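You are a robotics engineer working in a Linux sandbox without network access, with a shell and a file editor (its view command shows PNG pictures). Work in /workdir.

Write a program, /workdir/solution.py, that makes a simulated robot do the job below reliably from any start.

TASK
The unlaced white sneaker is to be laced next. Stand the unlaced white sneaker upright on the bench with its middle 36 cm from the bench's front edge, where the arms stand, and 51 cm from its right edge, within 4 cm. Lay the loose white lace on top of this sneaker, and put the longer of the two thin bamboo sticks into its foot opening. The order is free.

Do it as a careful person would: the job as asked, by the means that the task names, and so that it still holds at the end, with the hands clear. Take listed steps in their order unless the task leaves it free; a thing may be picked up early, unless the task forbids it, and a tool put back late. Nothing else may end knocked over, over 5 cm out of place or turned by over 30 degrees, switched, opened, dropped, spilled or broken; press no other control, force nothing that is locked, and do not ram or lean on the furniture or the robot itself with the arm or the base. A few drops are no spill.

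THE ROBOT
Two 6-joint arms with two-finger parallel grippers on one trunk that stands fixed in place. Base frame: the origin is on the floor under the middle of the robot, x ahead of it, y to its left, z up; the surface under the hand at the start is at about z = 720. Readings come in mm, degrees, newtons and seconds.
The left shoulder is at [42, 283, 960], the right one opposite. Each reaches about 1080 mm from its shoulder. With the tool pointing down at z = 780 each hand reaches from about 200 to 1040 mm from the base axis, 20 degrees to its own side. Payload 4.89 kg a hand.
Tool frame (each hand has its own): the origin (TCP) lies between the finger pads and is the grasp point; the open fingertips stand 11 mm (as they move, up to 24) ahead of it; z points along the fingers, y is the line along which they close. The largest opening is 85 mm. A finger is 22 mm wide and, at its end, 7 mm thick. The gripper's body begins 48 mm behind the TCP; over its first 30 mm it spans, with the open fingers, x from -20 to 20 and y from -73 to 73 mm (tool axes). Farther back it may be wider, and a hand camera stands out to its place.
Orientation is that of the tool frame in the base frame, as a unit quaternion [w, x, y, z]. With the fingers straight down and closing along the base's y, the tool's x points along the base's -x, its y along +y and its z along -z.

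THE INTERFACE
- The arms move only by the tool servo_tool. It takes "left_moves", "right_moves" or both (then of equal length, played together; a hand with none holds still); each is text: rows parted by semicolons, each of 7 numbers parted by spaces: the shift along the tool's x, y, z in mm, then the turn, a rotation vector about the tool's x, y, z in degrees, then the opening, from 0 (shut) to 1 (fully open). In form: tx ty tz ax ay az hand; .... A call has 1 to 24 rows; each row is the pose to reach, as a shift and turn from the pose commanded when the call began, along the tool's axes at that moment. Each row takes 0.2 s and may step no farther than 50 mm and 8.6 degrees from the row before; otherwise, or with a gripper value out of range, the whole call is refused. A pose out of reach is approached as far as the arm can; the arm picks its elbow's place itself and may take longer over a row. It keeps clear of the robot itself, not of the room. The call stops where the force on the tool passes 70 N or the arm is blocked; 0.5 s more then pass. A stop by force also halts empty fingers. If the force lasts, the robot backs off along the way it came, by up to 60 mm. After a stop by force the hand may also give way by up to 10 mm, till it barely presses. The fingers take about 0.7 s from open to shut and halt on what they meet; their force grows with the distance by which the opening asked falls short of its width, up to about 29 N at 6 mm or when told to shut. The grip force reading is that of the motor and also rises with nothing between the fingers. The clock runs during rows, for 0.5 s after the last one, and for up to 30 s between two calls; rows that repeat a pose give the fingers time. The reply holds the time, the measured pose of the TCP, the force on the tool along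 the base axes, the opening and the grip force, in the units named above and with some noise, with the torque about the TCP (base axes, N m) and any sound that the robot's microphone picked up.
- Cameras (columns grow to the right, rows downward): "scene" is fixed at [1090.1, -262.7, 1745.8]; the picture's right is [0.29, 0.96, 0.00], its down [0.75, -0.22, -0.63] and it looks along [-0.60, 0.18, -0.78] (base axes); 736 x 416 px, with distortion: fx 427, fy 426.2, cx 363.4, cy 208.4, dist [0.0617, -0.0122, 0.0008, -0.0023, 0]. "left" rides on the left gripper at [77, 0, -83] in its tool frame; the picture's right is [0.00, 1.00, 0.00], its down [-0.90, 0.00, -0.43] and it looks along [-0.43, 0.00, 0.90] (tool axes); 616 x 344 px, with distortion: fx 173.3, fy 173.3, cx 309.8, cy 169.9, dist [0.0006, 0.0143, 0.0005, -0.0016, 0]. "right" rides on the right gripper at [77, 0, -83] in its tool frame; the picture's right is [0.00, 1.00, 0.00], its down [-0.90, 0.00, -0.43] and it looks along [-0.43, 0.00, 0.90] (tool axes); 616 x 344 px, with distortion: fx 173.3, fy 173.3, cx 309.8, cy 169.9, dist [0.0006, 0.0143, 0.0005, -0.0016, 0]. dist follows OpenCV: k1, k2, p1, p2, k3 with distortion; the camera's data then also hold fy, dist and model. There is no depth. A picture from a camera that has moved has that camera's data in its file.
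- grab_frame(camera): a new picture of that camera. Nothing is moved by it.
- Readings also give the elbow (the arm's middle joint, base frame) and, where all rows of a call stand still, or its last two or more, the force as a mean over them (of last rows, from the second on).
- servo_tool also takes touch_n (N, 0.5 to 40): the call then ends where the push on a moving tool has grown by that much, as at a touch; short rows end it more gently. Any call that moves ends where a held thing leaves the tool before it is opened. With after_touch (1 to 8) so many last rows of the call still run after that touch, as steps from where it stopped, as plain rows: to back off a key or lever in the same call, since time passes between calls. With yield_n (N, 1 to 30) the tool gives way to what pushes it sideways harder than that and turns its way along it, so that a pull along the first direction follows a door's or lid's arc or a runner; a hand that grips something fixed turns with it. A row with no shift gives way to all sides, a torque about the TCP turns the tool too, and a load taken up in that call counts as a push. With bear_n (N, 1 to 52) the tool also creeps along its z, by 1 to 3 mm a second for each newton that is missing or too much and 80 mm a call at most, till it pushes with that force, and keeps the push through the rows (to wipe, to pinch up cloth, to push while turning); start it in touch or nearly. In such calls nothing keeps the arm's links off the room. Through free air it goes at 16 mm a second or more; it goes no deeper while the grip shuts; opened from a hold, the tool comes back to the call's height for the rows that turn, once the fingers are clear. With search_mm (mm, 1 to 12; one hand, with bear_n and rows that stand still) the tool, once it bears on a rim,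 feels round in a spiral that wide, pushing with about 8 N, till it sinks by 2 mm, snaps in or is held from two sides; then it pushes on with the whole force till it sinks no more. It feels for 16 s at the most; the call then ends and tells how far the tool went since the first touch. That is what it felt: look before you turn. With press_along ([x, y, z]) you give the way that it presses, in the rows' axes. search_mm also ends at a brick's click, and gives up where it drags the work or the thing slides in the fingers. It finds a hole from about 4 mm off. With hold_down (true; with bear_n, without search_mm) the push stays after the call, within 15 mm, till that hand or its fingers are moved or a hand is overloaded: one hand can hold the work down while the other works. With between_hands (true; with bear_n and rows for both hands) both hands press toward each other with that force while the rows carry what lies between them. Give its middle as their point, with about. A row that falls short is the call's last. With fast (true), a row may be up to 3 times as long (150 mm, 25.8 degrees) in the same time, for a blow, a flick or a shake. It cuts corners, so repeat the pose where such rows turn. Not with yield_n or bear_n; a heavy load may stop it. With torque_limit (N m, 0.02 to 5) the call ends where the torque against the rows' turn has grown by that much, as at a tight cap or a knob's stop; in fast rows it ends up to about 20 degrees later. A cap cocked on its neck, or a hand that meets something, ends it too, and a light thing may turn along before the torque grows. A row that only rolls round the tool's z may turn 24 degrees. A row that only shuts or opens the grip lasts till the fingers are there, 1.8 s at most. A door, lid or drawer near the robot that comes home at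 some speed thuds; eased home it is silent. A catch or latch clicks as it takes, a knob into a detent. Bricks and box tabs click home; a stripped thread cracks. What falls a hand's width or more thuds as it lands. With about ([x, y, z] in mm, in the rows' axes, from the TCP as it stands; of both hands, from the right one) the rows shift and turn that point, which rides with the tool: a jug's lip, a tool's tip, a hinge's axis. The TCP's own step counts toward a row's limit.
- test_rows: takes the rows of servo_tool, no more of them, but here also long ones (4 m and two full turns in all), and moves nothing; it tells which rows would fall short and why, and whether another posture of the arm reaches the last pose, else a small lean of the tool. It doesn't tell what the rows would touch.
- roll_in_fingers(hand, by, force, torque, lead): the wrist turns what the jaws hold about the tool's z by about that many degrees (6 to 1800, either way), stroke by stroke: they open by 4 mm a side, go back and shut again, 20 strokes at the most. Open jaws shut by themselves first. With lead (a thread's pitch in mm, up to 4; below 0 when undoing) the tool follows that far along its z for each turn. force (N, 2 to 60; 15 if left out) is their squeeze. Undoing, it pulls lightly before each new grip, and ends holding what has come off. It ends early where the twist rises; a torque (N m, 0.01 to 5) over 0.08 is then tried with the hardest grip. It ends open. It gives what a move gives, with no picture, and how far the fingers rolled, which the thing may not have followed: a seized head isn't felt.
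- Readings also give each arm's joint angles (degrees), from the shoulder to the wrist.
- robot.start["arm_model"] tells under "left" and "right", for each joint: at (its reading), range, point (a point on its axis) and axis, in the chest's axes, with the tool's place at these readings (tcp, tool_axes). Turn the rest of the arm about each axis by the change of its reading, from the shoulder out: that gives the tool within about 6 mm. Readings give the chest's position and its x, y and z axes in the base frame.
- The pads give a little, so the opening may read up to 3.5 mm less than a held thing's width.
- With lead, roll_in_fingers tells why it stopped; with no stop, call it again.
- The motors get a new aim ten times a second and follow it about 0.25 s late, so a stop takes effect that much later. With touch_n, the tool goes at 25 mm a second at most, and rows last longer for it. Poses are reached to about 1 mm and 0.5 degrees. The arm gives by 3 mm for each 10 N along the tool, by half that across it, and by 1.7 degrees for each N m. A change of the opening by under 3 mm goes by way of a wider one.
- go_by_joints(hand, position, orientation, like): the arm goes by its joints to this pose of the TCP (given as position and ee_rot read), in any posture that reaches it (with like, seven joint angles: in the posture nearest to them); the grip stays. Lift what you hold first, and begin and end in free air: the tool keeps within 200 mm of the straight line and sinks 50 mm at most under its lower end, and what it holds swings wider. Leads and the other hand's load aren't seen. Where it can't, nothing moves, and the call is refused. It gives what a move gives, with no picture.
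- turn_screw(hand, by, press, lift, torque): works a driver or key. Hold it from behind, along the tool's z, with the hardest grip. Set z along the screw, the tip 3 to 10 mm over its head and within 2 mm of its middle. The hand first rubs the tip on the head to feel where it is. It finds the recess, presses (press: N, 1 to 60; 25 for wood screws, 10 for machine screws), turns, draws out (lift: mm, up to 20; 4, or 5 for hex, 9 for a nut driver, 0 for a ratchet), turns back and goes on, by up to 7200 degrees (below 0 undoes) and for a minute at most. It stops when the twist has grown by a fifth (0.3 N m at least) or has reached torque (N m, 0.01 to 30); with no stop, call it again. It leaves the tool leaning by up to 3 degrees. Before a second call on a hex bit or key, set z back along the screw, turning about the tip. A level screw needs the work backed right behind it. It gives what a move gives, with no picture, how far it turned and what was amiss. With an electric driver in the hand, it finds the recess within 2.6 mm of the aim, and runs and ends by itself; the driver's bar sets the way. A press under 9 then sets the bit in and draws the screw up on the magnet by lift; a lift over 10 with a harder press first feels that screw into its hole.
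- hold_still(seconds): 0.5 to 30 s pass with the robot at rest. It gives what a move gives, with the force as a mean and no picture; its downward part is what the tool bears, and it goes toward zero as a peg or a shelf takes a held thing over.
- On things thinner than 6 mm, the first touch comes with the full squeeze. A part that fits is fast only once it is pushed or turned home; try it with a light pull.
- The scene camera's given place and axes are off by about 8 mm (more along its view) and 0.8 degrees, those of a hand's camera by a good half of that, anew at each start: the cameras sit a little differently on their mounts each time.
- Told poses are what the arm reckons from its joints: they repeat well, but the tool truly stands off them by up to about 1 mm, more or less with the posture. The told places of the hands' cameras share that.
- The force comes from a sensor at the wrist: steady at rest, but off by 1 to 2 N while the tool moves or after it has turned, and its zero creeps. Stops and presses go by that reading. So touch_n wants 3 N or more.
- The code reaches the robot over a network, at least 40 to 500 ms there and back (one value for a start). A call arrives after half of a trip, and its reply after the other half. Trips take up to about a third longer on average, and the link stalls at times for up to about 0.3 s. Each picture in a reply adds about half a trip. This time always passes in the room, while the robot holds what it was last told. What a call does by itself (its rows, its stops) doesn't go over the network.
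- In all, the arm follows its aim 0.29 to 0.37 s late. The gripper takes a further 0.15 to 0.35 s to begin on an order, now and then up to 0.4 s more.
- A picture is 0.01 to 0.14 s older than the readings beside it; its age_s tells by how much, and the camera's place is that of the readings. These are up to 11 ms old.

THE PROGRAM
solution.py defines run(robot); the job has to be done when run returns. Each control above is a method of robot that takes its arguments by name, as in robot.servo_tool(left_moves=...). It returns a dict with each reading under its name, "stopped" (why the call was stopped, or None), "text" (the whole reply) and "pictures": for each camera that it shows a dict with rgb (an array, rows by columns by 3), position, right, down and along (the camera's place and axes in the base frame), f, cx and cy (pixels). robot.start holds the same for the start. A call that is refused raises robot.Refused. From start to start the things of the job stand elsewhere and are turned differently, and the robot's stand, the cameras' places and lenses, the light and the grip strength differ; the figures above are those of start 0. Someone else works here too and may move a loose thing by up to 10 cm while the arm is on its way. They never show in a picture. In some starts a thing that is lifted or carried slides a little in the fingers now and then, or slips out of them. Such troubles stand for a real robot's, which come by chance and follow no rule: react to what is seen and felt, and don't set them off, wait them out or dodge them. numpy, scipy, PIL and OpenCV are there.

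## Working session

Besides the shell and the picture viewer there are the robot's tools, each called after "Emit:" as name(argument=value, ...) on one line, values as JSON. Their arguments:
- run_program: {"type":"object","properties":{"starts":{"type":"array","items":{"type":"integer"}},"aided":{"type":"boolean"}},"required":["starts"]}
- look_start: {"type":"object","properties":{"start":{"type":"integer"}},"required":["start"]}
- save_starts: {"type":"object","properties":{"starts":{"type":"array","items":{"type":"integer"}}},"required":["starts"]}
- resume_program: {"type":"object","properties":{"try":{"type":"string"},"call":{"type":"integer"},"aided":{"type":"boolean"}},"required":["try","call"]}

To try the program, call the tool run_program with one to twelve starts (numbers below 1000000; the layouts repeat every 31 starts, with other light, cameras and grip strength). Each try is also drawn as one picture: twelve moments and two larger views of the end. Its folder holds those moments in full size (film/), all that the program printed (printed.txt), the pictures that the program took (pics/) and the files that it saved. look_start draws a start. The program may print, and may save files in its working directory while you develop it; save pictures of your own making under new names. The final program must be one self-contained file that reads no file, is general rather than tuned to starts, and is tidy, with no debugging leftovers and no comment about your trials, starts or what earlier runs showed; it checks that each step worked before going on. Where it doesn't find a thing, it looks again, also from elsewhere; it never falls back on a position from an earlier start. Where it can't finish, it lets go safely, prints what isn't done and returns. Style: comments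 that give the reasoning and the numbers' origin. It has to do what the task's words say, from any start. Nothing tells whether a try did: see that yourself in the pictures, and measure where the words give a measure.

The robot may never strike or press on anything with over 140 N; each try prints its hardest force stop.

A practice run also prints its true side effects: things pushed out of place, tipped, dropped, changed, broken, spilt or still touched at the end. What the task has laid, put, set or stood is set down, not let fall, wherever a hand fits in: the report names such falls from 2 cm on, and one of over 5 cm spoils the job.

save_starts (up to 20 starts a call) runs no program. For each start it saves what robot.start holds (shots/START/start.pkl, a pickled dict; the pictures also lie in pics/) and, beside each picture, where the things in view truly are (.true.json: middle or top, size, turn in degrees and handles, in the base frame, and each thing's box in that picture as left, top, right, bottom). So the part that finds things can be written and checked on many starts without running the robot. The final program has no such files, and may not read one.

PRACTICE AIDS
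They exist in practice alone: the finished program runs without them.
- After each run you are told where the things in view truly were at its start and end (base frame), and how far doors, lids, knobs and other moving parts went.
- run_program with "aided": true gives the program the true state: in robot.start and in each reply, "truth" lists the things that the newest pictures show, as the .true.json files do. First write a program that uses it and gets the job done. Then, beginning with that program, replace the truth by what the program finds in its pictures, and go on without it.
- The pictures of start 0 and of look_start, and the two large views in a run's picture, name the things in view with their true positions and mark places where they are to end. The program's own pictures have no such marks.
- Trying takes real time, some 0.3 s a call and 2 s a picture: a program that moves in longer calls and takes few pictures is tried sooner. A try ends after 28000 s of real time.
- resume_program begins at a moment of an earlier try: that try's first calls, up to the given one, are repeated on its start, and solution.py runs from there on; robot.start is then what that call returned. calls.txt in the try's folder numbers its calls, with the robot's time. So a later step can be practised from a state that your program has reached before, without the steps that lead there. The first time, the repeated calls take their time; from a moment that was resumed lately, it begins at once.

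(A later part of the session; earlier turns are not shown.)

```bash
cd /workdir && cat src/d_job.py
```

```text
# ---------------------------------------------------------------------------- the job

# Just behind its tongue the sneaker is 74 wide, so the fingers (85) fit round it, and they
# stay clear of the stick and the lace.
SNEAKER_GRIP, SNEAKER_WIDTH = np.array([-45.0, -1.0, 64.0]), 74.0
# High enough to pass over the lace's coil (25), low enough to land on its sole if it slips.
SNEAKER_LIFT = 38.0
# The stick is held 140 from its tip, between the very fingertips, pointing away from the camera.
STICK_TIP = np.array([-140.0, 0.0, 22.0])
# With its tip on the insole under the tongue the stick rests on the heel's collar at about 32
# degrees. It goes in steeper, so that the fingers stay over the collar, and settles by 1 cm.
RESTING_SLOPE, STICK_SLOPE = 32.0, 40.0
OVER_OPENING, ON_INSOLE = np.array([-95.0, 0.0, 122.0]), np.array([-2.0, 0.0, INSOLE])
# On the middle of the tongue the loops keep the coil from sliding off.
LACE_REST, TONGUE_SLOPE = np.array([25.0, 0.0, 77.0]), 18.0
# From this far beside the sneaker's middle line, the camera sees it past what the hand holds.
BESIDE = 120.0
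# Of the 40 that the task allows, this much may be used up; the rest is for errors in seeing.
GOAL_SLACK = 20.0
# Views (yaw, lean) of the sneaker from both sides, slanted so that the hand's shadow misses
# it, and roughly where the wrist is for them, from the sneaker.
VIEW_PAIRS = (((35, 22), (-35, -22)), ((-25, 25), (25, -18)), ((60, 12), (0, -25)))
VIEWING_WRISTS = np.array([(-90.0, -60.0, 0.0), (190.0, -130.0, 0.0)])


class Job:
    """The steps of the job, and what the pictures last showed of it."""

    def __init__(self, robot):
        self.arm, self.idle = Arm(robot, "right"), Arm(robot, "left")
        self.bench = self.goal = self.sneaker = None
        self.stick_in = self.lace_on = False
        self.failed_grips, self.doubted = [], []

    def not_done(self):
        placed = self.sneaker is not None and self.sneaker.distance(self.goal) < GOAL_SLACK
        return [text for done, text in ((placed, "the sneaker isn't at its place"),
                                        (self.stick_in, "the stick isn't in the foot opening"),
                                        (self.lace_on, "the lace isn't on the sneaker")) if not done]

    def do(self):
        self.idle.park()
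        self.find_bench()
        self.find_sneaker()
        left_at, given_up, astray = {}, [], None
        # Three steps and a last look do the job; the other rounds are for what goes wrong.
        for _ in range(30):
            DEBUG('STATE', self.sneaker, self.not_done())
            steps = (self.put_stick_in, self.stick_in), (self.lay_lace, self.lace_on)
            step = next((step for step, done in steps if not done and step not in given_up), None)
            # A thing that has gone astray may lie hidden against the sneaker, which could be
            # stood on it. So it is fetched before the sneaker is put right.
            if (step is None or step != astray) and (route := self.plan_route()):
                self.move_sneaker(*route)
            elif step is not None:
                try:
                    grip = step(left_at.get(step))
                    astray = None if self.put_back(grip) else step
                    left_at[step] = Place.under(self.arm.position)
                except Missing as reason:
                    print(reason)
                    given_up.append(step)
            elif self.withdraw():
                return
            self.inspect()
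        raise Unfinished("Too many attempts failed.")

    def use_hand_for(self, *points):
        """Changes hands if the points are hard to reach for this one and easier for the other."""
        if self.arm.strain(points) > max(REACH_SLACK, self.idle.strain(points)):
            self.arm.park()
            self.arm, self.idle = self.idle, self.arm
            self.arm.travel(np.r_[points[0][:2], PARK_Z], 0.0)
            if self.sneaker is not None and not self.arm.mount.any():
                self.sneaker = self.measure_sneaker(self.sneaker)[0] or self.sneaker

    # ------------------------------------------------------------------ looking

    def find_bench(self):
        """Looks down beside the right shoulder for the corner, then again from right over it."""
        for x, y in ((230, -640), (330, -800), (380, -480), (200, -950), (400, -250)):
            rough = find_bench_corner(self.arm.look_at(Place(x, y).origin, 450, lean=-5))
            if rough is not None:
                self.bench = find_bench_corner(self.arm.look_at(rough.to_base([150, -5, 0]), 450))
            DEBUG('BENCH', rough, self.bench)
            if self.bench is not None:
                self.goal = Place.under(self.bench.to_base([FROM_FRONT, FROM_RIGHT, 0]))
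                DEBUG('GOAL', self.goal)
                return
        raise Unfinished("The bench's front right corner wasn't found.")

    def search(self, seen=None):
        """Pictures, each with the area it shows: where a thing was last seen, then the whole bench."""
        # From 500 up a picture covers about 760, so these four overlap on all that the arms reach.
        areas = [Place.under(self.bench.to_base([x, y, 0]))
                 for x, y in ((200, 620), (420, 700), (200, 350), (200, 900))]
        for yaw, lean in ((0, 5), (-50, -10), (50, 20)):
            if seen is not None:
                yield self.arm.look_at(seen.origin, 400, yaw, lean), seen
            for area in areas:
                yield self.arm.look_at(area.origin, 500, yaw, lean), area

    def measure_sneaker(self, rough, views=VIEW_PAIRS[0]):
        """Looks at a sneaker from two sides; gives its place (None if they disagree) and the pictures.

        The first time that a hand does this, and whenever its views differ a little, it also
        corrects its camera's pose by the sneaker.
        """
        arm = self.arm
        pictures = [arm.look_at(rough.to_base([-10, 0, 70]), 280, *view)
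                    for view in sorted(views, key=lambda view: abs(view[0] - arm.yaw))]
        places = [track_sneaker(picture, rough) for picture in pictures]
        DEBUG('MEASURE', places)
        if None in places or places[0].distance(places[1]) > 20:
            return None, pictures
        if not arm.mount.any() or places[0].distance(places[1]) > 5:
            arm.mount = pictures[0].mount = pictures[1].mount = fit_mount(pictures, places)
        return track_sneaker(pictures[1], places[1]), pictures

    def find_sneaker(self):
        """Finds the white sneaker whose tongue no lace crosses."""
        laced = []
        for picture, area in self.search():
            # A white sneaker in plain view scores about 0.7; half of that is worth a closer look.
            for rough in sneaker_candidates(picture, area, 400, 180, 0.35):
                if any(rough.distance(other) < 60 for other in laced):
                    continue
                self.use_hand_for(*rough.origin + VIEWING_WRISTS)
                place, pictures = self.measure_sneaker(rough)
                if place is None:
                    continue
                DEBUG('BARE', [crossings(view, place) for view in pictures])
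                if max(crossings(view, place) for view in pictures) < LACED:
                    self.sneaker = place
                    return
                laced.append(place)
        raise Unfinished("The unlaced white sneaker wasn't found.")

    def sneaker_stayed(self, picture, slack=6.0):
        """Updates the sneaker's place from the picture; tells whether it is seen where it was."""
        before, now = self.sneaker, track_sneaker(picture, self.sneaker)
        self.sneaker = now or before
        DEBUG('TRACK', now)
        return now is not None and now.distance(before) < slack and abs(wrap(now.yaw - before.yaw)) < 5

    def inspect(self):
        """Sees where the sneaker stands, and whether the stick is in it and the lace on it.

        What should be there but isn't seen is looked for again from other sides.
        """
        expected = np.array([self.stick_in, self.lace_on])
        seen, stands = np.zeros(2, bool), False
        # A stick that has been put in may slide on till it lies flat on the insole.
        slopes = (RESTING_SLOPE, 0.0) if self.stick_in else (RESTING_SLOPE,)
        for views in VIEW_PAIRS:
            self.use_hand_for(*self.sneaker.origin + VIEWING_WRISTS)
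            place, pictures = self.measure_sneaker(self.sneaker, views)
            if place is None:
                self.sneaker_stayed(self.arm.look_at(self.sneaker.origin, 430))
                continue
            self.sneaker, stands = place, True
            seen |= [any(stick_in_opening(pictures, place, slope) for slope in slopes),
                     lace_on_top(pictures, self.bench, place)]
            if (seen >= expected).all():
                break
        self.stick_in, self.lace_on = seen
        if not stands:
            self.sneaker = None
            raise Unfinished("The sneaker isn't seen standing upright any more.")

    def withdraw(self):
        """Takes the hand well clear; tells whether all is then still as it was inspected."""
        picture = self.arm.look_at(self.sneaker.origin, 420, lean=20)
        return (self.sneaker_stayed(picture, 10)
                and not (self.lace_on and lace_fell(picture, self.bench, self.sneaker))
                and not (self.stick_in and stick_fell(picture, self.bench, self.sneaker)))

    # ------------------------------------------------------------------ the sneaker

    def plan_route(self, keep_off=None):
        """Where to turn the sneaker and where to set it down, or None if it is best left standing.

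        The toe is to point left: along the bench, either wrist can line the stick and the lace
        up with it. The sneaker goes as near to its place as there is room. If one of those two
        lies there, or keep_off is a grip that it must leave free, it goes the rest of the way later.
        """
        off = self.sneaker.distance(self.goal)
        may_stay = keep_off is None and (65 < self.sneaker.yaw < 115 or self.lace_on)
        if may_stay and off < GOAL_SLACK:
            return None
        area = Place.under(self.bench.to_base([220, FROM_RIGHT + 60, 0]))
        picture = self.arm.look_at(area.origin, 540)
        self.sneaker_stayed(picture)
        room = free_room(picture, area, self.bench, self.sneaker)
        sole = SKIN[SKIN[:, 2] == 0]
        sole = np.vstack([sole, sole / 2])

        def cost(place):
            # 12 of room round the sole covers the errors in seeing; any lack outweighs distance.
            lack = max(0.0, 12 - room(place.to_base(sole)).min())
            if keep_off is not None:
                lack += max(0.0, 25 - keep_off.clearance(place))
            return place.distance(self.goal) + 0.2 * abs(place.yaw - 90) + 20 * lack

        shifts = (0, -7, 7, -14, 14, -30, 30, -50, 50, -80, 80, -120, 120, -170, 170)
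        end = min((Place(self.goal.x + dx, self.goal.y + dy, yaw)
                   for dx in shifts for dy in shifts for yaw in (90, 75, 105)), key=cost)
        DEBUG('END', end, cost(end))
        if may_stay and off < end.distance(self.goal) + 5:
            return None
        # Turning sweeps a circle of 138; with little turning to do, the direct way will serve.
        spots = area.grid((-150, 150), (-300, 300), 15.0).reshape(-1, 3)
        detour = sum(np.linalg.norm(spots - place.origin, axis=1) ** 2 for place in (self.sneaker, end))
        needed = 165 if abs(wrap(end.yaw - self.sneaker.yaw)) > 30 or off > 130 else 0
        spot = spots[np.argmin(np.sqrt(detour) + 10 * np.maximum(needed - room(spots), 0))]
        DEBUG('SPOT', spot, room(spot))
        return spot, end

    def sneaker_grip(self, spot):
        """The most upright grip with which the hand reaches the sneaker here and at spot.

        The camera is better on the toe's side, away from the stick, unless the wrist would
        then have over half a turn to make.
        """
        position, backward = self.sneaker.to_base(SNEAKER_GRIP), wrap(self.sneaker.yaw - 180)
        yaws = (backward, self.sneaker.yaw) if backward < 90 else (self.sneaker.yaw, backward)
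        points = position, spot + SNEAKER_GRIP[2] * UP
        for pitch, yaw in product(PITCHES, yaws):
            if all(self.arm.reaches(point, yaw, pitch) for point in points):
                return Grip(position, yaw, pitch, WIDEST)
        raise Unfinished("The sneaker stands out of reach.")

    def move_sneaker(self, spot, end):
        """One attempt to carry the sneaker to spot, turn it there and stand it at end."""
        print("Moving the sneaker.")
        self.use_hand_for(self.sneaker.to_base(SNEAKER_GRIP), spot, end.to_base(SNEAKER_GRIP))
        arm, grip = self.arm, self.sneaker_grip(spot)
        for _ in range(4):
            arm.travel(grip.back(130), grip.yaw, grip.pitch)
            stayed, grip = self.sneaker_stayed(arm.picture()), self.sneaker_grip(spot)
            if stayed:
                break
        else:
            return
        # From 75 back the fingertips are still just above the tongue.
        arm.move(grip.back(75), grip.yaw, grip.pitch, step=25, rest=2)
        if not arm.feel(grip.position, 6, step=5):
            return
        # Asking for 8 less than its width gives the full squeeze. The sneaker narrows upward, so
        # fingers told to shut would drag it along by its collar if it slid down in them.
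        arm.shut(width=SNEAKER_WIDTH - 8)
        middle = (self.sneaker.origin - grip.position) @ arm.axes
        offset = -abs(grip.yaw - self.sneaker.yaw)
        for position, yaw, step in ((self.sneaker.origin, None, 8), (spot, None, 20),
                                    (spot, end.yaw + offset, 20), (end.origin, None, 20)):
            if (abs(arm.width - SNEAKER_WIDTH) > 5
                    or not arm.move(position + SNEAKER_LIFT * UP, yaw, step=step, point=middle)):
                break
        self.sneaker = Place.under(arm.position + arm.axes @ middle, wrap(arm.yaw - offset))
        if arm.holds:
            # It may have slid in the fingers, so it goes down by feel; 16 N is well over its weight.
            arm.feel(np.r_[arm.position[:2], grip.position[2] - 1], 16, step=3)
        arm.move(opening=1.0, rest=3)

    # ------------------------------------------------------------------ fetching

    def make_room(self, grip):
        """Takes the sneaker out of the way of this grip."""
        self.move_sneaker(*self.plan_route(grip))
        self.inspect()

    def search_and_uncover(self, last_seen):
        """The search, and then once more with the sneaker moved off the place where it stands."""
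        yield from self.search(last_seen)
        covered = self.sneaker
        self.make_room(Grip(covered.origin + FINGERTIP * UP, covered.yaw, 0.0, WIDEST))
        yield from self.search(covered)

    def hover_over(self, name, last_seen, find, grips_for):
        """Finds the stick or the lace and lines the hand up over it; gives the grip as seen from there.

        What is found from afar is looked at from right above before the hand comes down.
        """
        for picture, area in self.search_and_uncover(last_seen):
            points, grip = find(picture, area, 380, self.bench, self.sneaker), None
            for _ in range(0 if points is None else 6):
                area = Place.under(points)
                if grip is None:
                    self.use_hand_for(area.origin, self.sneaker.origin)
                    picture = self.arm.look_at(area.origin, 350, np.clip(self.arm.yaw, -50, 50))
                else:
                    self.arm.travel(np.r_[grip.hover[:2], TRAVEL_Z], grip.yaw, grip.pitch)
                    self.arm.move(grip.hover, step=25)
                    picture = self.arm.picture()
                points = find(picture, area, 200, self.bench, self.sneaker)
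                if points is None:
                    break
                before, grip = grip, self.best_grip(grips_for(points), grip)
                if grip.clearance(self.sneaker) < 3:
                    self.make_room(grip)
                    grip = None
                elif before is not None and np.linalg.norm(grip.hover - before.hover) < 25:
                    self.arm.move(grip.hover, grip.yaw, grip.pitch, grip.width / WIDEST, rest=2)
                    return grip
        raise Missing(f"The {name} wasn't found.")

    def best_grip(self, choices, chosen=None):
        """The best of (cost, grip) that the hand reaches with 5 to spare.

        A lack of room counts against a grip, and so does having failed with it. A small bonus
        keeps the hand from swinging round to a grip that is just as good as the chosen one.
        """
        def alike(grip, other):
            return (np.linalg.norm(grip.position - other.position) < 20
                    and abs(grip.yaw - other.yaw) < 25)

        def rating(choice):
            cost, grip = choice
            return (cost - min(grip.clearance(self.sneaker), 8)
                    + 5 * sum(alike(grip, failed) for failed in self.failed_grips)
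                    - 2 * (chosen is not None and alike(grip, chosen)))

        for _, grip in sorted(choices, key=rating):
            if self.arm.reaches(grip.position - 5 * UP, grip.yaw, grip.pitch):
                DEBUG('GRIP', _, grip.clearance(self.sneaker), *grip[:3])
                return grip
        raise Missing("A thing lies out of reach.")

    def carry_to_sneaker(self, offset):
        """Brings what is held beside the sneaker and makes sure of the sneaker's place from there."""
        arm = self.arm
        if not arm.rise(step=14):
            return False
        for _ in range(3):
            yaw = wrap(self.sneaker.yaw + offset)
            camera = self.sneaker.to_base([0, BESIDE, 290]) - 15 * heading(yaw)
            position = camera - tool_axes(yaw) @ CAMERA
            if not (arm.holds and arm.move(position, yaw, 0.0, step=25, rest=2)):
                return False
            if self.sneaker_stayed(arm.picture()):
                return arm.holds
        return False

    def still_there(self, place, shows):
        """A last look before the fingers shut or open, in case someone has just moved the thing.

        The hand or its shadow may hide it, so a place that was doubted and found again is trusted.
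        """
        trusted = any(place.distance(other) < 10 for other in self.doubted)
        if trusted or shows(self.arm.picture(), place):
            return True
        self.doubted.append(place)
        return False

    def put_back(self, grip):
        """If the hand still holds a thing, lays it back where it was taken from and tells so."""
        arm, down = self.arm, np.r_[grip.position[:2], BENCH_Z + FINGERTIP]
        if not arm.holds:
            return False
        if np.linalg.norm(arm.position - down) > 10:
            arm.rise()
            arm.move(np.r_[down[:2], TRAVEL_Z], grip.yaw, grip.pitch, step=25)
            arm.feel(down, 6, step=10)
        arm.move(opening=grip.width / WIDEST, rest=3)
        return True

    # ------------------------------------------------------------------ the stick

    @staticmethod
    def stick_grips(ends):
        """(cost, grip) for either end; the camera is better on the robot's side, off the clutter."""
        for tip, other in (ends, ends[::-1]):
            yaw = angle_of(tip - other)
            position = ends.mean(axis=0) + STICK_LENGTH / 2 * heading(yaw) - tool_axes(yaw) @ STICK_TIP
            yield -heading(yaw)[0], Grip(position, yaw, 0.0, 21.0)

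    def pinch_stick(self, grip):
        """The stick is only 4 thick, so the fingertips feel for the bench and shut right there."""
        arm = self.arm
        return (arm.feel(grip.position + 8 * UP, 6, step=15)
                and not arm.feel(grip.position - 6 * UP, 4, step=1.5)
                and arm.shut() and arm.width < 7)

    def put_stick_in(self, last_seen):
        """One attempt; gives the grip that was tried."""
        print("Putting the stick in.")
        grip = self.hover_over("longer stick", last_seen, find_stick, self.stick_grips)
        arm = self.arm
        if not self.pinch_stick(grip):
            self.failed_grips.append(grip)
        elif self.carry_to_sneaker(0):
            # It is tilted beside the sneaker, so that its tip can't catch the tongue.
            beside, over = self.sneaker.to_base([OVER_OPENING + (0, BESIDE, 0), OVER_OPENING])
            if (arm.move(beside, self.sneaker.yaw, STICK_SLOPE, step=25, turn=6, point=STICK_TIP)
                    and arm.move(over, step=25, rest=2, point=STICK_TIP) and arm.holds):
                arm.feel(self.sneaker.to_base(ON_INSOLE), 4, step=6, point=STICK_TIP)
                # The collar is 80 high at its lowest; a tip 25 under that is inside.
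                tip = self.sneaker.to_own(arm.position + arm.axes @ STICK_TIP)
                if tip[2] < 55 and self.still_there(self.sneaker, heel_under_fingers):
                    # Opened by only 25, the fingers guide the stick onto the middle of the collar.
                    arm.move(opening=0.3, rest=3)
                    arm.move(arm.position - 50 * arm.axes[:, 2], step=12)
                    self.stick_in = True
                else:
                    arm.move(over, step=12, point=STICK_TIP)
        return grip

    # ------------------------------------------------------------------ the lace

    @staticmethod
    def lace_grips(points):
        """(cost, grip) all round; the open fingers best gather the coil across its narrow way."""
        for yaw in np.arange(-170.0, 171.0, 10.0):
            frame = Place.under(points, yaw)
            along, across, _ = frame.to_own(points).T
            sides = np.percentile(across[np.argsort(abs(along))[:len(along) // 3]], [1, 99])
            # Loose ends are better on the camera's side, where the toe will bear them.
            cost = across.std() + 0.1 * (along.max() + along.min()) + max(np.ptp(sides) - 68, 0)
            for pitch in PITCHES:
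                # A leaning fingertip (22 wide) stands on its corner.
                axes = tool_axes(yaw, pitch)
                tips = frame.to_base([0, sides.mean(), 11 * abs(axes[2, 0])])
                position = tips - OPEN_FINGERTIP * axes[:, 2]
                yield cost + 0.08 * abs(pitch), Grip(position, yaw, pitch, WIDEST)

    def coil_between_fingers(self, picture, place):
        """Whether the coil's middle is within 20 of theirs; from so near they hide part of it."""
        points = find_lace(picture, place, 150, self.bench, self.sneaker, share=0.2)
        DEBUG('COIL', None if points is None else place.distance(Place.under(points)))
        return points is not None and place.distance(Place.under(points)) < 20

    def gather_lace(self, grip):
        """Sweeps the whole coil together; a turn left hanging would pull it off the sneaker.

        A fingertip that lands on a strand keeps the hand 3 or more too high, and turns get out
        under it. The coil is narrower once it has been squeezed, so it is then swept again.
        """
        arm, tips = self.arm, Place.under(grip.back(-OPEN_FINGERTIP))
        if not arm.feel(grip.back(20), 8, step=15):
            return False
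        for _ in range(3):
            arm.move(grip.back(20), opening=1.0)
            if not self.still_there(tips, self.coil_between_fingers):
                return False
            arm.feel(grip.back(2), 8, step=10)
            arm.sweep_shut()
            DEBUG('SWEPT', arm.position[2] - grip.back(FINGERTIP - OPEN_FINGERTIP)[2], arm.width)
            if arm.position[2] < grip.back(FINGERTIP - OPEN_FINGERTIP)[2] + 2:
                break
        return arm.holds

    def lay_lace(self, last_seen):
        """One attempt; gives the grip that was tried."""
        print("Laying the lace.")
        grip = self.hover_over("white lace", last_seen, find_lace, self.lace_grips)
        arm = self.arm
        if not self.gather_lace(grip):
            self.failed_grips.append(grip)
        elif self.carry_to_sneaker(-180):
            rest, tips = self.sneaker.to_base(LACE_REST), np.array([0.0, 0.0, FINGERTIP])
            yaw = wrap(self.sneaker.yaw - 180)
            # The coil reaches up to 70 from the fingertips, so it comes in higher than that.
            if (arm.move(rest + 95 * UP, yaw, -TONGUE_SLOPE, step=20, rest=3, point=tips)
                    and arm.move(rest + 30 * UP, step=10, rest=2, point=tips)
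                    and arm.holds and self.still_there(self.sneaker, loops_under_fingers)):
                arm.feel(rest - 6 * UP, 3, step=2.2, point=tips)
                # Opened in steps, the bunched coil spreads without springing off.
                position = arm.position + 2 * UP
                for opening in (0.25, 0.4, 0.6, 1.0):
                    arm.move(position, opening=opening)
                arm.rise(step=10)
                self.lace_on = True
        return grip

    def let_go(self):
        """Sets down whatever is still held, right where it is, and takes the hand clear."""
        arm = self.arm
        if arm.holds:
            arm.move(np.r_[arm.position[:2], BENCH_Z + FINGERTIP], step=10, touch_n=6)
            arm.move(opening=min(1.0, arm.width / WIDEST + 0.3), rest=3)
        arm.rise(TRAVEL_Z + 100)


def run(robot):
    job = Job(robot)
    try:
        job.do()
    except (Unfinished, robot.Refused) as reason:
        print(reason)
        job.let_go()
    if job.not_done():
        print(f"Not finished: {'; '.join(job.not_done())}.")
    else:
        print("Done: the sneaker stands at its place, with the stick in it and the lace on top.")
```

```bash
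cd /workdir && cat src/b_see.py src/z_debug.py
```

```text
# ---------------------------------------------------------------------------- seeing

class Picture:
    """A hand camera's picture with its geometry.

    mount corrects the camera's told pose: a shift and a rotation vector in its own axes.
    """

    def __init__(self, data, mount, fingers_open):
        self.data, self.mount = data, mount
        # Logarithms make shadows an offset that cancels in differences; the 10 grey levels
        # added keep the grain of nearly black pixels from counting.
        rgb = cv2.GaussianBlur(np.asarray(data["rgb"], np.float32), (0, 0), 0.6)
        red, green, blue = np.moveaxis(np.log(rgb + 10.0), -1, 0)
        # The gripper fills a wedge that widens downward from just under the picture's middle;
        # open fingers leave a window in it.
        rows, columns = np.indices(red.shape)
        below, aside = rows - data["cy"] - 14, abs(columns - data["cx"])
        window = fingers_open & (aside < 44) & (below < 85)
        self.free = ((below < 0) | (aside > 80 + 1.8 * below) | window).astype(np.float32)
        # The grey-blue bench is the coolest colour that fills much of any view. Colours are
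        # measured from it, which takes out the camera's colour cast.
        cast = np.float32(np.percentile(blur(red - blue, 2)[self.free > 0], 22))
        self.red = np.ascontiguousarray(red)
        self.warmth = red - blue - cast
        self.yellow = np.minimum(red, green) - blue - cast

    def pose(self, mount=None):
        mount = self.mount if mount is None else mount
        axes = np.stack([self.data[name] for name in ("right", "down", "along")], axis=1)
        turn = Rotation.from_rotvec(mount[3:], degrees=True).as_matrix()
        return np.asarray(self.data["position"]) + axes @ mount[:3], axes @ turn

    def project(self, points, mount=None):
        """Pixels (column, row) of points in the base frame, by OpenCV's lens model."""
        position, axes = self.pose(mount)
        seen = (points - position) @ axes
        x, y = (np.clip(seen[..., i] / np.maximum(seen[..., 2], 1e-3), -3, 3) for i in (0, 1))
        k1, k2, p1, p2, k3 = self.data.get("dist", np.zeros(5))
        # The model holds only out to the picture's corners.
        r = np.minimum(x * x + y * y, 4.5)
        radial = 1 + r * (k1 + r * (k2 + r * k3))
        u = x * radial + 2 * p1 * x * y + p2 * (r + 2 * x * x)
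        v = y * radial + p1 * (r + 2 * y * y) + 2 * p2 * x * y
        return np.stack([self.data["f"] * u + self.data["cx"],
                         self.data.get("fy", self.data["f"]) * v + self.data["cy"]], axis=-1)

    def sample(self, layer, grid, border=cv2.BORDER_REPLICATE):
        """The layer's values at a grid of points: a view without perspective."""
        pixels = self.project(grid).astype(np.float32)
        return cv2.remap(layer, pixels, None, cv2.INTER_LINEAR, borderMode=border)

    def clear_of(self, point):
        """How far beside a stick there its colour has faded: 6 mm, or from afar 4 pixels."""
        return max(6.0, 4 * np.linalg.norm(point - self.pose()[0]) / self.data["f"])

    def shows(self, grid, sneaker=None, margin=3):
        """Which points are in view, hidden neither by the gripper nor by the sneaker."""
        free = self.free.copy()
        if sneaker is not None:
            outline = cv2.convexHull(np.rint(self.project(sneaker.to_base(SKIN))).astype(np.int32))
            cv2.fillConvexPoly(free, outline, 0)
            cv2.polylines(free, [outline], True, 0, 2 * margin)
        return self.sample(free, grid, cv2.BORDER_CONSTANT) > 0.99


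def disc(size):
    return cv2.getStructuringElement(cv2.MORPH_ELLIPSE, (size, size))


def blur(image, sigma):
    return cv2.GaussianBlur(np.asarray(image, np.float32), (0, 0), sigma)


def peak(image):
    return np.unravel_index(image.argmax(), image.shape)


def on_bench(points, bench):
    """Which points are on the part of the bench that the arms reach, its front 650."""
    x, y, _ = np.moveaxis(bench.to_own(points), -1, 0)
    return (x > 8) & (x < 650) & (y > 8)


def find_bench_corner(picture):
    """The bench's front right corner, with x along its right edge, or None.

    The grey-blue top is much cooler in colour than the floor, in light and in shadow.
    """
    camera, step = picture.pose()[0], 2.0

    def right_edge(yaw):
        grid = Place.under(camera, yaw).grid((-260, 300), (-260, 260), step)
        warmth, shown = blur(picture.sample(picture.warmth, grid), 1), picture.shows(grid)
        # Clipped, so that the edge's length counts and not a few strongly coloured things.
        drop = np.clip(warmth[:, :-4] - warmth[:, 4:], -0.3, 0.3) * (shown[:, :-4] & shown[:, 4:])
        strength = drop.mean(axis=0)[10:-10]
        return strength.max(), int(strength.argmax()) + 12, grid, warmth, shown

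    strength, edge, grid, warmth, shown = max(map(right_edge, range(-15, 16)), key=lambda e: e[0])
    if strength < 0.04:
        return None
    # The robot's plate may overhang the front edge, so only a strip 6 to 16 mm inside the
    # right edge is followed forward. The corner is where it first turns cool for good.
    inside = np.median(warmth[:, edge + 3:edge + 9], axis=1)
    contrast = (np.median(warmth[:, edge - 9:edge - 2], axis=1) - inside) * shown[:, edge]
    top = np.median(inside[contrast > 0.5 * min(contrast.max(), 0.5)])
    is_bench = (contrast > 0.15) & (inside < top + 0.2)
    first = int(np.argmax(np.cumsum(np.where(is_bench, -1, 1) * shown[:, edge]))) + 1
    rows = first + np.flatnonzero(is_bench[first:])
    if len(rows) < 30 or first < 8 or not shown[first - 8, edge]:
        return None
    # Going outward, the edge is where the top's colour ends; a drawer may show beyond it.
    outward = warmth[rows, edge + 8:edge - 9:-1]
    columns = edge + 8.5 - np.argmax(outward > inside[rows, None] + 0.2, axis=1)
    slope, offset = siegelslopes(columns, rows)
    along, across = grid[1, 0] - grid[0, 0], grid[0, 1] - grid[0, 0]
    corner = grid[0, 0] + first * along + (offset + slope * first) * across
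    return Place.under(corner, angle_of(along + slope * across))


def loop_marks(picture):
    """How much each pixel looks like a lace loop (0 to 1): a small spot of pure yellow."""
    around = np.maximum(cv2.morphologyEx(picture.yellow, cv2.MORPH_OPEN, disc(25)), WHITE)
    return np.clip((picture.yellow - around - 0.06) / 0.25, 0, 1).astype(np.float32)


def sneaker_candidates(picture, area, reach, turn, least):
    """Places within reach and turn of area where a white sneaker seems to stand, best first.

    Scored are yellow at both rows of loops, no colour on the tongue and the toe cap, and a
    foot opening that is bluer than the bench.
    """
    step, pad = 3.0, 40
    size = int(2 * reach / step)
    span = (-reach - pad * step, reach + pad * step)

    def views(layer, points):
        """Each point with the layer as it looks from straight above at that point's height."""
        grids = {z: area.grid(span, span, step, z) for z in set(points[:, 2])}
        flat = {z: blur(picture.sample(layer, grids[z], cv2.BORDER_CONSTANT), 1) for z in grids}
        return [(point, flat[point[2]]) for point in points]

    def mean(part, yaw):
        shifts = [np.rint(about_z(yaw)[:2] @ point / step).astype(int) + pad for point, _ in part]
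        return np.mean([np.sqrt(view[i:i + size, j:j + size])
                        for (i, j), (_, view) in zip(shifts, part)], axis=0)

    marks = loop_marks(picture)
    right_row, left_row = views(marks, LOOPS[:5]), views(marks, LOOPS[5:])
    coloured = views(np.clip((picture.warmth - WHITE - 0.12) / 0.2, 0, 1), WHITE_TOP)
    blue = views(np.clip((-picture.warmth - BARE) / 0.2, 0, 1), FOOT_OPENING)
    yaws = np.arange(-turn, turn, 4.0)
    scores = np.array([np.sqrt(mean(right_row, yaw) * mean(left_row, yaw))
                       * (1 - mean(coloured, yaw)) * mean(blue, yaw) for yaw in yaws])
    grid = area.grid(span, span, step)[pad:pad + size, pad:pad + size]
    best, found = scores.max(axis=0), []
    while best.max() > least and len(found) < 3:
        i, j = peak(best)
        found.append(Place.under(grid[i, j], wrap(area.yaw + yaws[scores[:, i, j].argmax()])))
        DEBUG('cand', found[-1], best.max())
        best[np.linalg.norm(grid - grid[i, j], axis=-1) < 90] = 0
    return found


def match_loops(picture, sneaker):
    """The loops that are seen within 6 mm of where this place puts them, and their pixels."""
    marks, yellow = loop_marks(picture), picture.yellow - WHITE
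    # Seen along a row the loops blur into each other, so only their cores count.
    labels, count = ndimage.label((marks > 0.3) & (yellow > 0.6 * cv2.dilate(yellow, disc(7))))
    if count == 0:
        return LOOPS[:0], np.zeros((0, 2))
    spots = np.array(ndimage.center_of_mass(marks, labels, range(1, count + 1)))[:, ::-1]
    points = sneaker.to_base(LOOPS)
    position, axes = picture.pose()
    off, nearest = cKDTree(spots).query(picture.project(points))
    near = off * ((points - position) @ axes[:, 2]) / picture.data["f"] < 6.0
    return LOOPS[near], spots[nearest[near]]


def fit_sneaker(picture, sneaker):
    """The place refined to the loops' pixels, or None where too few fit an upright sneaker."""
    def misfit(v, loops, pixels):
        return (picture.project(Place(*v).to_base(loops)) - pixels).ravel()

    for _ in range(3):
        loops, pixels = match_loops(picture, sneaker)
        if len(loops) < 4:
            return None
        x, y, yaw = least_squares(misfit, sneaker, loss="soft_l1", args=(loops, pixels)).x
        sneaker = Place(x, y, wrap(yaw))
    DEBUG('loops', len(loops))
    return sneaker


def track_sneaker(picture, last):
    """The sneaker's place near where it last stood (it may be moved by 10 cm), or None.

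    A low score is let through, as the lace may cover some of the loops.
    """
    fits = (fit_sneaker(picture, place) for place in sneaker_candidates(picture, last, 135, 60, 0.2))
    return next(filter(None, fits), None)


def fit_mount(pictures, places):
    """The correction of the camera's pose under which views from different sides agree.

    places are where each picture shows the sneaker. The told pose is off by about 4 mm and
    0.5 degrees; that holds the parts of the correction which the views can't tell apart.
    """
    matches = [match_loops(picture, place) for picture, place in zip(pictures, places)]

    def misfit(v):
        return np.concatenate(
            [(picture.project(Place(*v[:3]).to_base(loops), v[3:]) - pixels).ravel()
             for picture, (loops, pixels) in zip(pictures, matches)]
            + [v[3:6] / 4.0, v[6:] / 0.5])

    fit = least_squares(misfit, np.r_[places[0], np.zeros(6)], loss="soft_l1")
    DEBUG('mount', fit.x, np.sqrt(np.mean(fit.fun ** 2)))
    return fit.x[3:]


def vamp_view(picture, sneaker):
    """Brightness over the tongue, between the rows of loops; rows run toward the toe."""
    own = Place(0, 0).grid((-12, 50), (-15, 15.5), 1.0, -BENCH_Z)
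    own[..., 2] = 87.0 - 0.35 * own[..., 0]
    return picture.sample(picture.red, sneaker.to_base(own))


def crossings(picture, sneaker):
    """How much the brightness goes up and down along the tongue.

    A bare tongue's own stripes run lengthwise, so this is small unless a lace lies across.
    """
    view = blur(vamp_view(picture, sneaker), 1)
    lengthwise = np.ones((15, 1), np.uint8)
    rough = (cv2.morphologyEx(view, cv2.MORPH_CLOSE, lengthwise)
             - cv2.morphologyEx(view, cv2.MORPH_OPEN, lengthwise))
    return float(rough.mean())


def tan_lines(picture, grid, angles=range(0, 180, 2)):
    """The ends of the thin straight tan things on this flat square grid, the longest first.

    Bamboo is yellower than what lies to either side of it, be that bench, cloth or shoe.
    """
    down, right = grid[1, 0] - grid[0, 0], grid[0, 1] - grid[0, 0]
    size = len(grid)
    aside = round(picture.clear_of(grid[size // 2, size // 2]) / np.linalg.norm(down))
    view = np.where(picture.shows(grid), picture.sample(picture.yellow, grid), np.nan)
    runs = []
    for angle in angles:
        turn = cv2.getRotationMatrix2D((size / 2, size / 2), float(angle), 1)
        turned = cv2.warpAffine(view, turn, (size, size), borderValue=np.nan)
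        sides = np.maximum(np.roll(turned, aside, axis=0), np.roll(turned, -aside, axis=0))
        ridge = cv2.blur(np.nan_to_num(turned - sides), (3, 1))
        # Along each row, the stretch over which ridge most outweighs no ridge.
        total = np.cumsum(np.clip(ridge / 0.12, 0, 1) - 0.6, axis=1)
        gain = total - np.minimum.accumulate(total, axis=1)
        for row in find_peaks(gain[3:-3].max(axis=1), height=4, distance=5)[0] + 3:
            end = gain[row].argmax()
            start = total[row, :end].argmin() + 1
            rows, columns = np.mgrid[row - 3:row + 4, start:end + 1].reshape(2, -1)
            line = np.polyfit(columns, rows, 1, w=np.maximum(ridge[rows, columns], 1e-3))
            ends = [cv2.invertAffineTransform(turn) @ (c, np.polyval(line, c), 1) for c in (start, end)]
            runs.append((gain[row, end], grid[0, 0] + np.array(ends) @ [right, down]))
    lines = []
    for _, ends in sorted(runs, key=lambda run: -run[0])[:150]:
        # Parts of a line turn up again at nearby angles.
        if all(np.linalg.norm(np.linspace(*line, 40) - ends.mean(axis=0), axis=1).min() > 8
               for line in lines):
            lines.append(ends)
    return lines


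def find_stick(picture, area, reach, bench, sneaker):
    """The ends of the longer stick where it lies on the bench within reach of area, or None.

    The yellow rims of the black shoes' soles are as long and nearly as thin. But they bring
    more colour, and the ground beside them is uneven. Added up, these two measures come to
    about 0.3 for the stick and to 0.65 or more for a rim.
    """
    sides = np.array([-4, -3, -2, 2, 3, 4])
    for ends in tan_lines(picture, area.grid((-reach, reach), (-reach, reach), 1.5, 2.0)):
        middle, way = ends.mean(axis=0), ends[1] - ends[0]
        aside = picture.clear_of(middle)
        # From afar an end may fade into a stain, so twice as much may be missing.
        missing = (STICK_LENGTH - np.linalg.norm(way)) / STICK_SLACK
        if not -1 < missing < (2 if aside > 7 else 1) or not on_bench(middle, bench):
            continue
        frame = Place.under(middle, angle_of(way))
        strip = frame.grid((-70, 70), (-2 * aside, 2.1 * aside), aside / 2, 2.0)
        # Taken over the whole width, the colour doesn't depend on distance and sharpness.
        colour = np.median(picture.sample(picture.yellow, strip)[:, 2:7].mean(axis=1)) * aside / 6
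        # A steady slope across is just the soft edge of a shadow.
        ground = picture.sample(picture.red, strip)[:, 4 + sides]
        ground -= np.outer(ground @ sides, sides) / (sides @ sides)
        uneven = np.percentile(np.ptp(ground, axis=1), 40)
        DEBUG('line', ends, uneven, colour)
        if colour + uneven < 0.55 and picture.shows(strip, sneaker)[:, 4].mean() > 0.6:
            return ends
    return None


def find_lace(picture, area, reach, bench, sneaker, share=0.4):
    """Points on the white lace where it lies on the bench within reach of area, or None.

    It is the thickest tangle of thin light strands with bare bench showing around them. At
    least this share of the coil's 3000 mm2 has to show; chips in the paint cover far less.
    """
    step = 2.0
    grid = area.grid((-reach, reach), (-reach, reach), step, 6.0)
    shown = picture.shows(grid, sneaker) & on_bench(grid, bench)
    red, warmth = picture.sample(picture.red, grid), blur(picture.sample(picture.warmth, grid), 1)
    if not (shown & (warmth < WHITE / 2)).any():
        return None
    ground = picture.sample(cv2.morphologyEx(picture.red, cv2.MORPH_OPEN, disc(13)), grid)
    # Grain makes up to about 8 grey levels, which counts for more in the shade.
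    lighter = red - ground - 8 / np.exp(ground)
    dark = ground < np.percentile(red[shown & (warmth < WHITE / 2)], 80) + 0.25
    bare = shown & dark & (abs(warmth) < BARE) & (lighter < 0.1)

    def share_bare(size):
        return blur(bare, size / step) / np.maximum(blur(shown, size / step), 0.1)

    strands = (shown & dark & (lighter > np.maximum(0.1, 0.3 * cv2.dilate(lighter, disc(15))))
               & (abs(warmth - WHITE) < 0.12) & (share_bare(30) > 0.3))
    thickness = blur(strands, 18 / step) * share_bare(50) * strands
    labels, _ = ndimage.label(cv2.dilate(strands.astype(np.uint8), disc(5)))
    points = grid[strands & (labels == labels[peak(thickness)])]
    DEBUG('lace', thickness.max(), len(points) * step ** 2, pics=(strands, bare, thickness * 3))
    # A whole coil is about 0.4 thick by this measure, and half of that will do.
    thick = thickness.max() > min(0.2, share / 2)
    return points if thick and len(points) * step ** 2 > 3000 * share else None


def free_room(picture, area, bench, sneaker):
    """A function that tells how far points are from the bench's edges and the things on it.

    Things are warmer in colour than the bench or lighter than what is around them. What
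    isn't in view counts as taken, what the sneaker hides as free.
    """
    step = 3.0
    grid = area.grid((-300, 300), (-500, 500), step)
    red = picture.sample(picture.red, grid)
    unlike = ((blur(picture.sample(picture.warmth, grid), 1) > BARE)
              | (red - ndimage.median_filter(red, 15) > 0.12))
    # Deep shade has no colour to tell.
    lit = red > np.median(red) - 0.7
    labels, _ = ndimage.label(unlike & lit & picture.shows(grid, sneaker, 5), np.ones((3, 3)))
    # Chips in the paint are under 20 mm across.
    things = (labels > 0) & (np.bincount(labels.ravel())[labels] * step ** 2 > 20 ** 2)
    taken = things | ~picture.shows(grid) | ~on_bench(grid, bench)
    DEBUG('room', pics=(taken, picture.sample(picture.data['rgb'], grid)))
    tree = cKDTree(grid[taken][:, :2])
    return lambda points: tree.query(points[..., :2])[0]


def heel_under_fingers(picture, sneaker):
    """Whether the heel's collar (50 wide, 0.5 lighter than the bench) shows on both sides of them."""
    red = picture.sample(picture.red, sneaker.grid((-108, -94), (-46, 47), 1.0, 98.0))
    lighter = [np.median(side[:, 18:32].max(axis=1) - side[:, 38:].mean(axis=1))
               for side in (red[:, 46:], red[:, 46::-1])]
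    DEBUG('HEEL', lighter)
    # One side may lie in the hand's shadow.
    return min(lighter) > 0.15 and np.mean(lighter) > 0.25


def loops_under_fingers(picture, sneaker):
    """Whether loops of both rows show at their places, past the lace that the fingers hold."""
    loops, _ = match_loops(picture, sneaker)
    DEBUG('UNDER', (loops[:, 1] < 0).sum(), (loops[:, 1] > 0).sum())
    return min((loops[:, 1] < 0).sum(), (loops[:, 1] > 0).sum()) >= 2


def stick_in_opening(pictures, sneaker, slope):
    """Whether the stick is seen from both sides rising at this slope from the insole to the heel.

    Each picture is laid on that slope. Only what lies on it shows at the same place in both.
    """
    own = Place(0, 0).grid((-170, -20), (-75, 75), 1.5, -BENCH_Z)
    own[..., 2] = INSOLE - np.tan(np.radians(slope)) * own[..., 0]
    # The stick is warmer than the sneaker's white stripes. Down on the blue insole it isn't,
    # but it is still warmer than the label there.
    least = WHITE + 0.08 if slope else -BARE

    def off_middle(picture):
        """How far to the side the long lines pass the opening's middle."""
        for ends in tan_lines(picture, sneaker.to_base(own), range(50, 131, 2)):
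            x, y, _ = np.array(sorted(sneaker.to_own(ends).tolist())).T
            warmth = np.median(picture.sample(picture.warmth, np.linspace(*ends, 30)[None]))
            if x[1] - x[0] > 45 and warmth > least:
                DEBUG('IN', x, y, slope, warmth)
                yield np.interp(-75, x, y)

    return any(abs(a - b) < 12 and abs(a + b) / 2 < 25 for a, b in product(*map(off_middle, pictures)))


def stick_fell(picture, bench, sneaker):
    """Whether the stick lies on the bench beside the sneaker."""
    return find_stick(picture, sneaker, 240, bench, sneaker) is not None


def lace_fell(picture, bench, sneaker):
    """Whether most of the coil shows beside the sneaker, and not just turns that overhang it."""
    return find_lace(picture, sneaker, 200, bench, sneaker, share=0.7) is not None


def lace_on_top(pictures, bench, sneaker):
    """Whether strands cross the tongue, and more of them than the end of a fallen coil."""
    DEBUG('ON', [crossings(picture, sneaker) for picture in pictures])
    return (max(crossings(picture, sneaker) for picture in pictures) > CROSSED
            and not any(lace_fell(picture, bench, sneaker) for picture in pictures))



import pickle as _pk, re as _re, traceback as _tb
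np.set_printoptions(precision=1,suppress=True,linewidth=250,legacy='1.25')
_L=[];_P=[]
def DEBUG(*a,pics=(),reply=None,arm=None,data=None):
    if reply is not None:
        s='  %s t%.1f %s y%.0f p%.0f w%.1f F%s %s'%(arm.side[0],reply['clock'],arm.position,arm.yaw,arm.pitch,arm.width,np.array(reply.get(arm.side+'_mean force',reply[arm.side+'_ft_force'])),(reply.get('stopped') or '')[:110])
    elif data is not None:
        _P.append((data,arm.mount.copy(),arm.width>80));s='  PIC %d'%(len(_P)-1)
    else: s=_re.sub(r'(\d\.\d\d\d)\d+',r'\1',' '.join(map(str,a))).replace('\n',' ').replace('array','')
    _L.append(s)
_run=run
def run(robot):
    try:
        if '_before' in globals(): _before(robot)
        _run(robot)
    finally:
        open('log.txt','w').write('\n'.join(_L)+'\n');_pk.dump(_P,open('views.pkl','wb'))
        print('rounds',sum(l.startswith('STATE') for l in _L))
```

```bash
cd /workdir && ls dev runs | head -150; cat dev/mock.py dev/lib.py dev/build.py dev/ends.py dev/margins.py
```

```text
dev:
all.py
b_see_v1.py
base.py
build.py
c4.pkl
cam.py
data.py
ed.py
ends.py
final_031.py
final_040.py
gather.py
grid.py
hull.npy
hull.py
inhand.py
lib.py
lines.py
margins.py
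mock.py
mont.py
pairs.py
pr.sh
seq.py
src_025
src_027
src_029
src_031
src_032
src_040
story.py
sum.py
tri.py
x_cycle.py
x_drop.py
x_drop2.py
x_g1.py
x_g2.py
x_g3.py
x_gl.py
x_lace.py
x_lean.py
x_map.py
x_off.py
x_open.py
x_reach.py
x_rel.py
x_stub.py

runs:
002_start4
003_start4
004_start4
005_start0
006_start4
007_start11
007_start7
008_start32
008_start34
008_start36
008_start39
008_start41
008_start43
008_start44
008_start48
008_start50
008_start64
009_start0
009_start1
009_start10
009_start2
009_start4
009_start41
010_start0
010_start1
010_start10
010_start12
010_start3
010_start41
010_start5
010_start6
011_start1
011_start10
011_start12
011_start3
011_start41
011_start5
012_start1
013_start1
014_start5
015_start1
016_start1
017_start12
017_start13
017_start14
017_start3
017_start4
017_start41
017_start6
017_start7
017_start8
017_start9
018_start14
019_start14
020_start14
021_start14
022_start14
023_start14
024_start14
025_start0
025_start11
025_start12
025_start14
025_start15
025_start16
025_start17
025_start18
025_start19
025_start2
025_start35
025_start5
026_start63
026_start65
026_start66
026_start68
026_start69
026_start70
026_start71
026_start72
026_start75
026_start79
026_start81
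026_start93
027_start100
027_start102
027_start105
027_start108
027_start109
027_start111
027_start126
027_start135
027_start63
027_start69
027_start94
027_start96
028_start127
028_start129
028_start138
029_start155
"""Kinematic stand-in that replays recorded pictures, to shake out exceptions."""
import sys,pickle,runpy,os,random,numpy as np
from scipy.spatial.transform import Rotation as Rot
D=[d[0] for d in pickle.load(open('/workdir/runs/009_start4/views.pkl','rb'))]
POOL=[[0,1,2,3,4,5,6],[11,12,13,14],[16,17,18,19],[22,25,26,27]]
class Mock:
    class Refused(Exception):pass
    def __init__(s,seed,p):
        s.rnd=random.Random(seed);s.pf=p;s.state=0;s.t=0;s.held=None
        s.P={'left':np.array([526,192,1052.]),'right':np.array([510,-232,1143.])};s.R={k:np.diag([-1.,1,-1]) for k in s.P};s.W={k:85.3 for k in s.P};s.start=s.rep()
    def rep(s,stop=None):
        r={'clock':s.t,'stopped':stop}
        for k in s.P:r.update({k+'_position':list(s.P[k]),k+'_ee_rot':list(np.roll(Rot.from_matrix(s.R[k]).as_quat(),1)),k+'_gripper_width':s.W[k],k+'_ft_force':[0,0,0]})
        return r
    def test_rows(s,left_moves=None,right_moves=None):
        return {'text':'would fall short' if s.rnd.random()<s.pf else 'every row is in reach'}
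    def hold_still(s,seconds):return s.rep()
    def grab_frame(s,camera):
        c=s.P[camera]+s.R[camera]@[77,0,-83];d=dict(min((D[i] for i in POOL[s.state]),key=lambda d:np.linalg.norm(d['position']-c)))
        if s.rnd.random()<s.pf:d['rgb']=s.rnd.choice([d['rgb']*0+60,d['rgb'][::-1,::-1],s.rnd.choice(D)['rgb']])
        return {'pictures':{camera:d}}
    def servo_tool(s,left_moves=None,right_moves=None,touch_n=None):
        k='left' if left_moves else 'right';rows=np.array([[float(v) for v in r.split()] for r in (left_moves or right_moves).split(';')])
        d=np.diff(np.vstack([np.zeros(7),rows]),axis=0)
        assert len(rows)<=24 and np.isfinite(rows).all() and 0<=rows[-1,6]<=1
        assert np.linalg.norm(d[:,:3],axis=1).max()<=50,d
        if np.linalg.norm(d[:,3:6],axis=1).max()>8.6:print('rotvec step',np.linalg.norm(d[:,3:6],axis=1).max())
        if s.rnd.random()<s.pf/20:raise s.Refused('mock')
        stop=None;r=rows[-1];s.t+=.2*len(rows)+.8
        if s.rnd.random()<s.pf/2:r=s.rnd.choice(rows);stop='mock stop'
        s.P[k]=s.P[k]+s.R[k]@r[:3];s.R[k]=s.R[k]@Rot.from_rotvec(r[3:6],degrees=True).as_matrix()
        if touch_n and s.W[k]<30 and s.P[k][2]<744:s.P[k][2]=744;stop='touch'
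        if r[6]>0 and not .75<r[6]<.8:
            if s.held:s.state=max(s.state,s.held);s.held=None
            s.W[k]=85.3*r[6]
        elif s.W[k]>0 and not s.held:
            s.held=1 if s.P[k][2]>765 else 2 if 18<s.W[k]<25 else 3;s.W[k]=[0,74,3.5,8][s.held]
        elif s.held and s.rnd.random()<s.pf:s.held=None;s.W[k]=85*r[6];stop='the held thing left the tool'
        return s.rep(stop)
def one(seed):
    os.makedirs('/tmp/mock%d'%seed,exist_ok=True);os.chdir('/tmp/mock%d'%seed)
    m=Mock(seed,[0,.05,.1,.2][min(seed,1+seed%3)]);runpy.run_path('/workdir/solution.py')['run'](m)
if __name__=='__main__':
    for i in range(int(sys.argv[1])):one(i)
import sys,time;sys.path.insert(0,'/workdir/dev')
import numpy as np
LOG=[]
def DEBUG(*a,pics=(),**k): LOG.append((a,pics))
exec(open('/workdir/src/a_head.py').read()+open('/workdir/src/b_see.py').read())
from mont import mont;from data import *
np.set_printoptions(precision=1,suppress=True,linewidth=200,legacy='1.25')
def im8(a):
    a=np.asarray(a)
    if a.ndim==3:return a
    return np.repeat((np.clip(a.astype(float),0,1)*255).astype(np.uint8)[...,None],3,2)
def TP(t): return Place(*t['centre'][:2],t['yaw'])
def dif(a,b): return None if a is None else np.array([a[0]-b[0],a[1]-b[1],wrap(a[2]-b[2])])
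import sys,re
s=''.join(open('/workdir/src/'+f).read() for f in('a_head.py','b_see.py','c_move.py','d_job.py'))
if sys.argv[1]=='final':
    s=''.join(l for l in s.splitlines(True) if not l.lstrip().startswith('DEBUG('))
else:
    s+=open('/workdir/src/z_debug.py').read()
    for f in sys.argv[2:]: s+=open(f).read()
compile(s,'solution.py','exec');open('/workdir/solution.py','w').write(s);print(len(s.splitlines()),'lines')
import sys;sys.path.insert(0,'/workdir/dev')
from lib import *
import pickle,glob,re
from PIL import Image,ImageDraw
V=[]
for d in sorted(glob.glob('/workdir/runs/%s_*'%sys.argv[1]),key=lambda d:int(d.split('start')[1])):
    fs=[f for f in sorted(glob.glob(d+'/pics/*.png')) if 'scene' not in f][-3:-1]
    for f in fs:
        im=Image.open(f).convert('RGB').crop((198,10,418,200)).resize((308,266),Image.LANCZOS);ImageDraw.Draw(im).text((3,3),d.split('_')[-1],fill=(255,255,0));V.append(np.array(im))
mont(V,'/tmp/a.png',6,1)
"""How near the detectors' thresholds the readings came."""
import sys,glob,re,numpy as np,collections
M=collections.defaultdict(list)
for run in sys.argv[1:]:
  for d in glob.glob('/workdir/runs/%s_*'%run):
    n=d.split('/')[-1].replace('start','');t=open(d+'/log.txt').read();head=t.split('STATE')[0]
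    M['bench tries'].append((head.count('BENCH'),n))
    M['first cand'].append((float(re.search(r'cand .*\) (\S+)',head)[1]),n))
    M['first pics'].append((head.count('PIC'),n))
    M['bare'].append((max(eval(re.findall(r'BARE (.*)',head)[-1])),n))
    for m in re.finditer(r'mount \[(.*?)\] (\S+)',t):M['mount rms'].append((float(m[2]),n));M['mount shift'].append((round(np.linalg.norm(np.array(m[1].split(),float)[3:6]),1),n))
    for seg in t.split('STATE')[1:]:
        if 'GRIP' not in seg: continue
        seg=seg[:seg.rindex('GRIP')]
        M['pics to grip'].append((seg.count('PIC'),n))
        for m in re.finditer(r'\nlace (\S+) (\S+)',seg):M['lace thick'].append((float(m[1]),n));M['lace area'].append((float(m[2]),n))
        for m in re.finditer(r'\nline \[\[(.*?)\]\s+\[(.*?)\]\] (\S+) (\S+)',seg):
            M['line'].append((round(float(m[3])+float(m[4]),2),n));M['len'].append((round(np.linalg.norm(np.array(m[1].split(),float)-np.array(m[2].split(),float))),n))
for k,v in M.items():v.sort();print(k,*['%g(%s)'%x for x in v[:3]],'..',v[len(v)//2][0],'..',*['%g(%s)'%x for x in v[-3:]])
```

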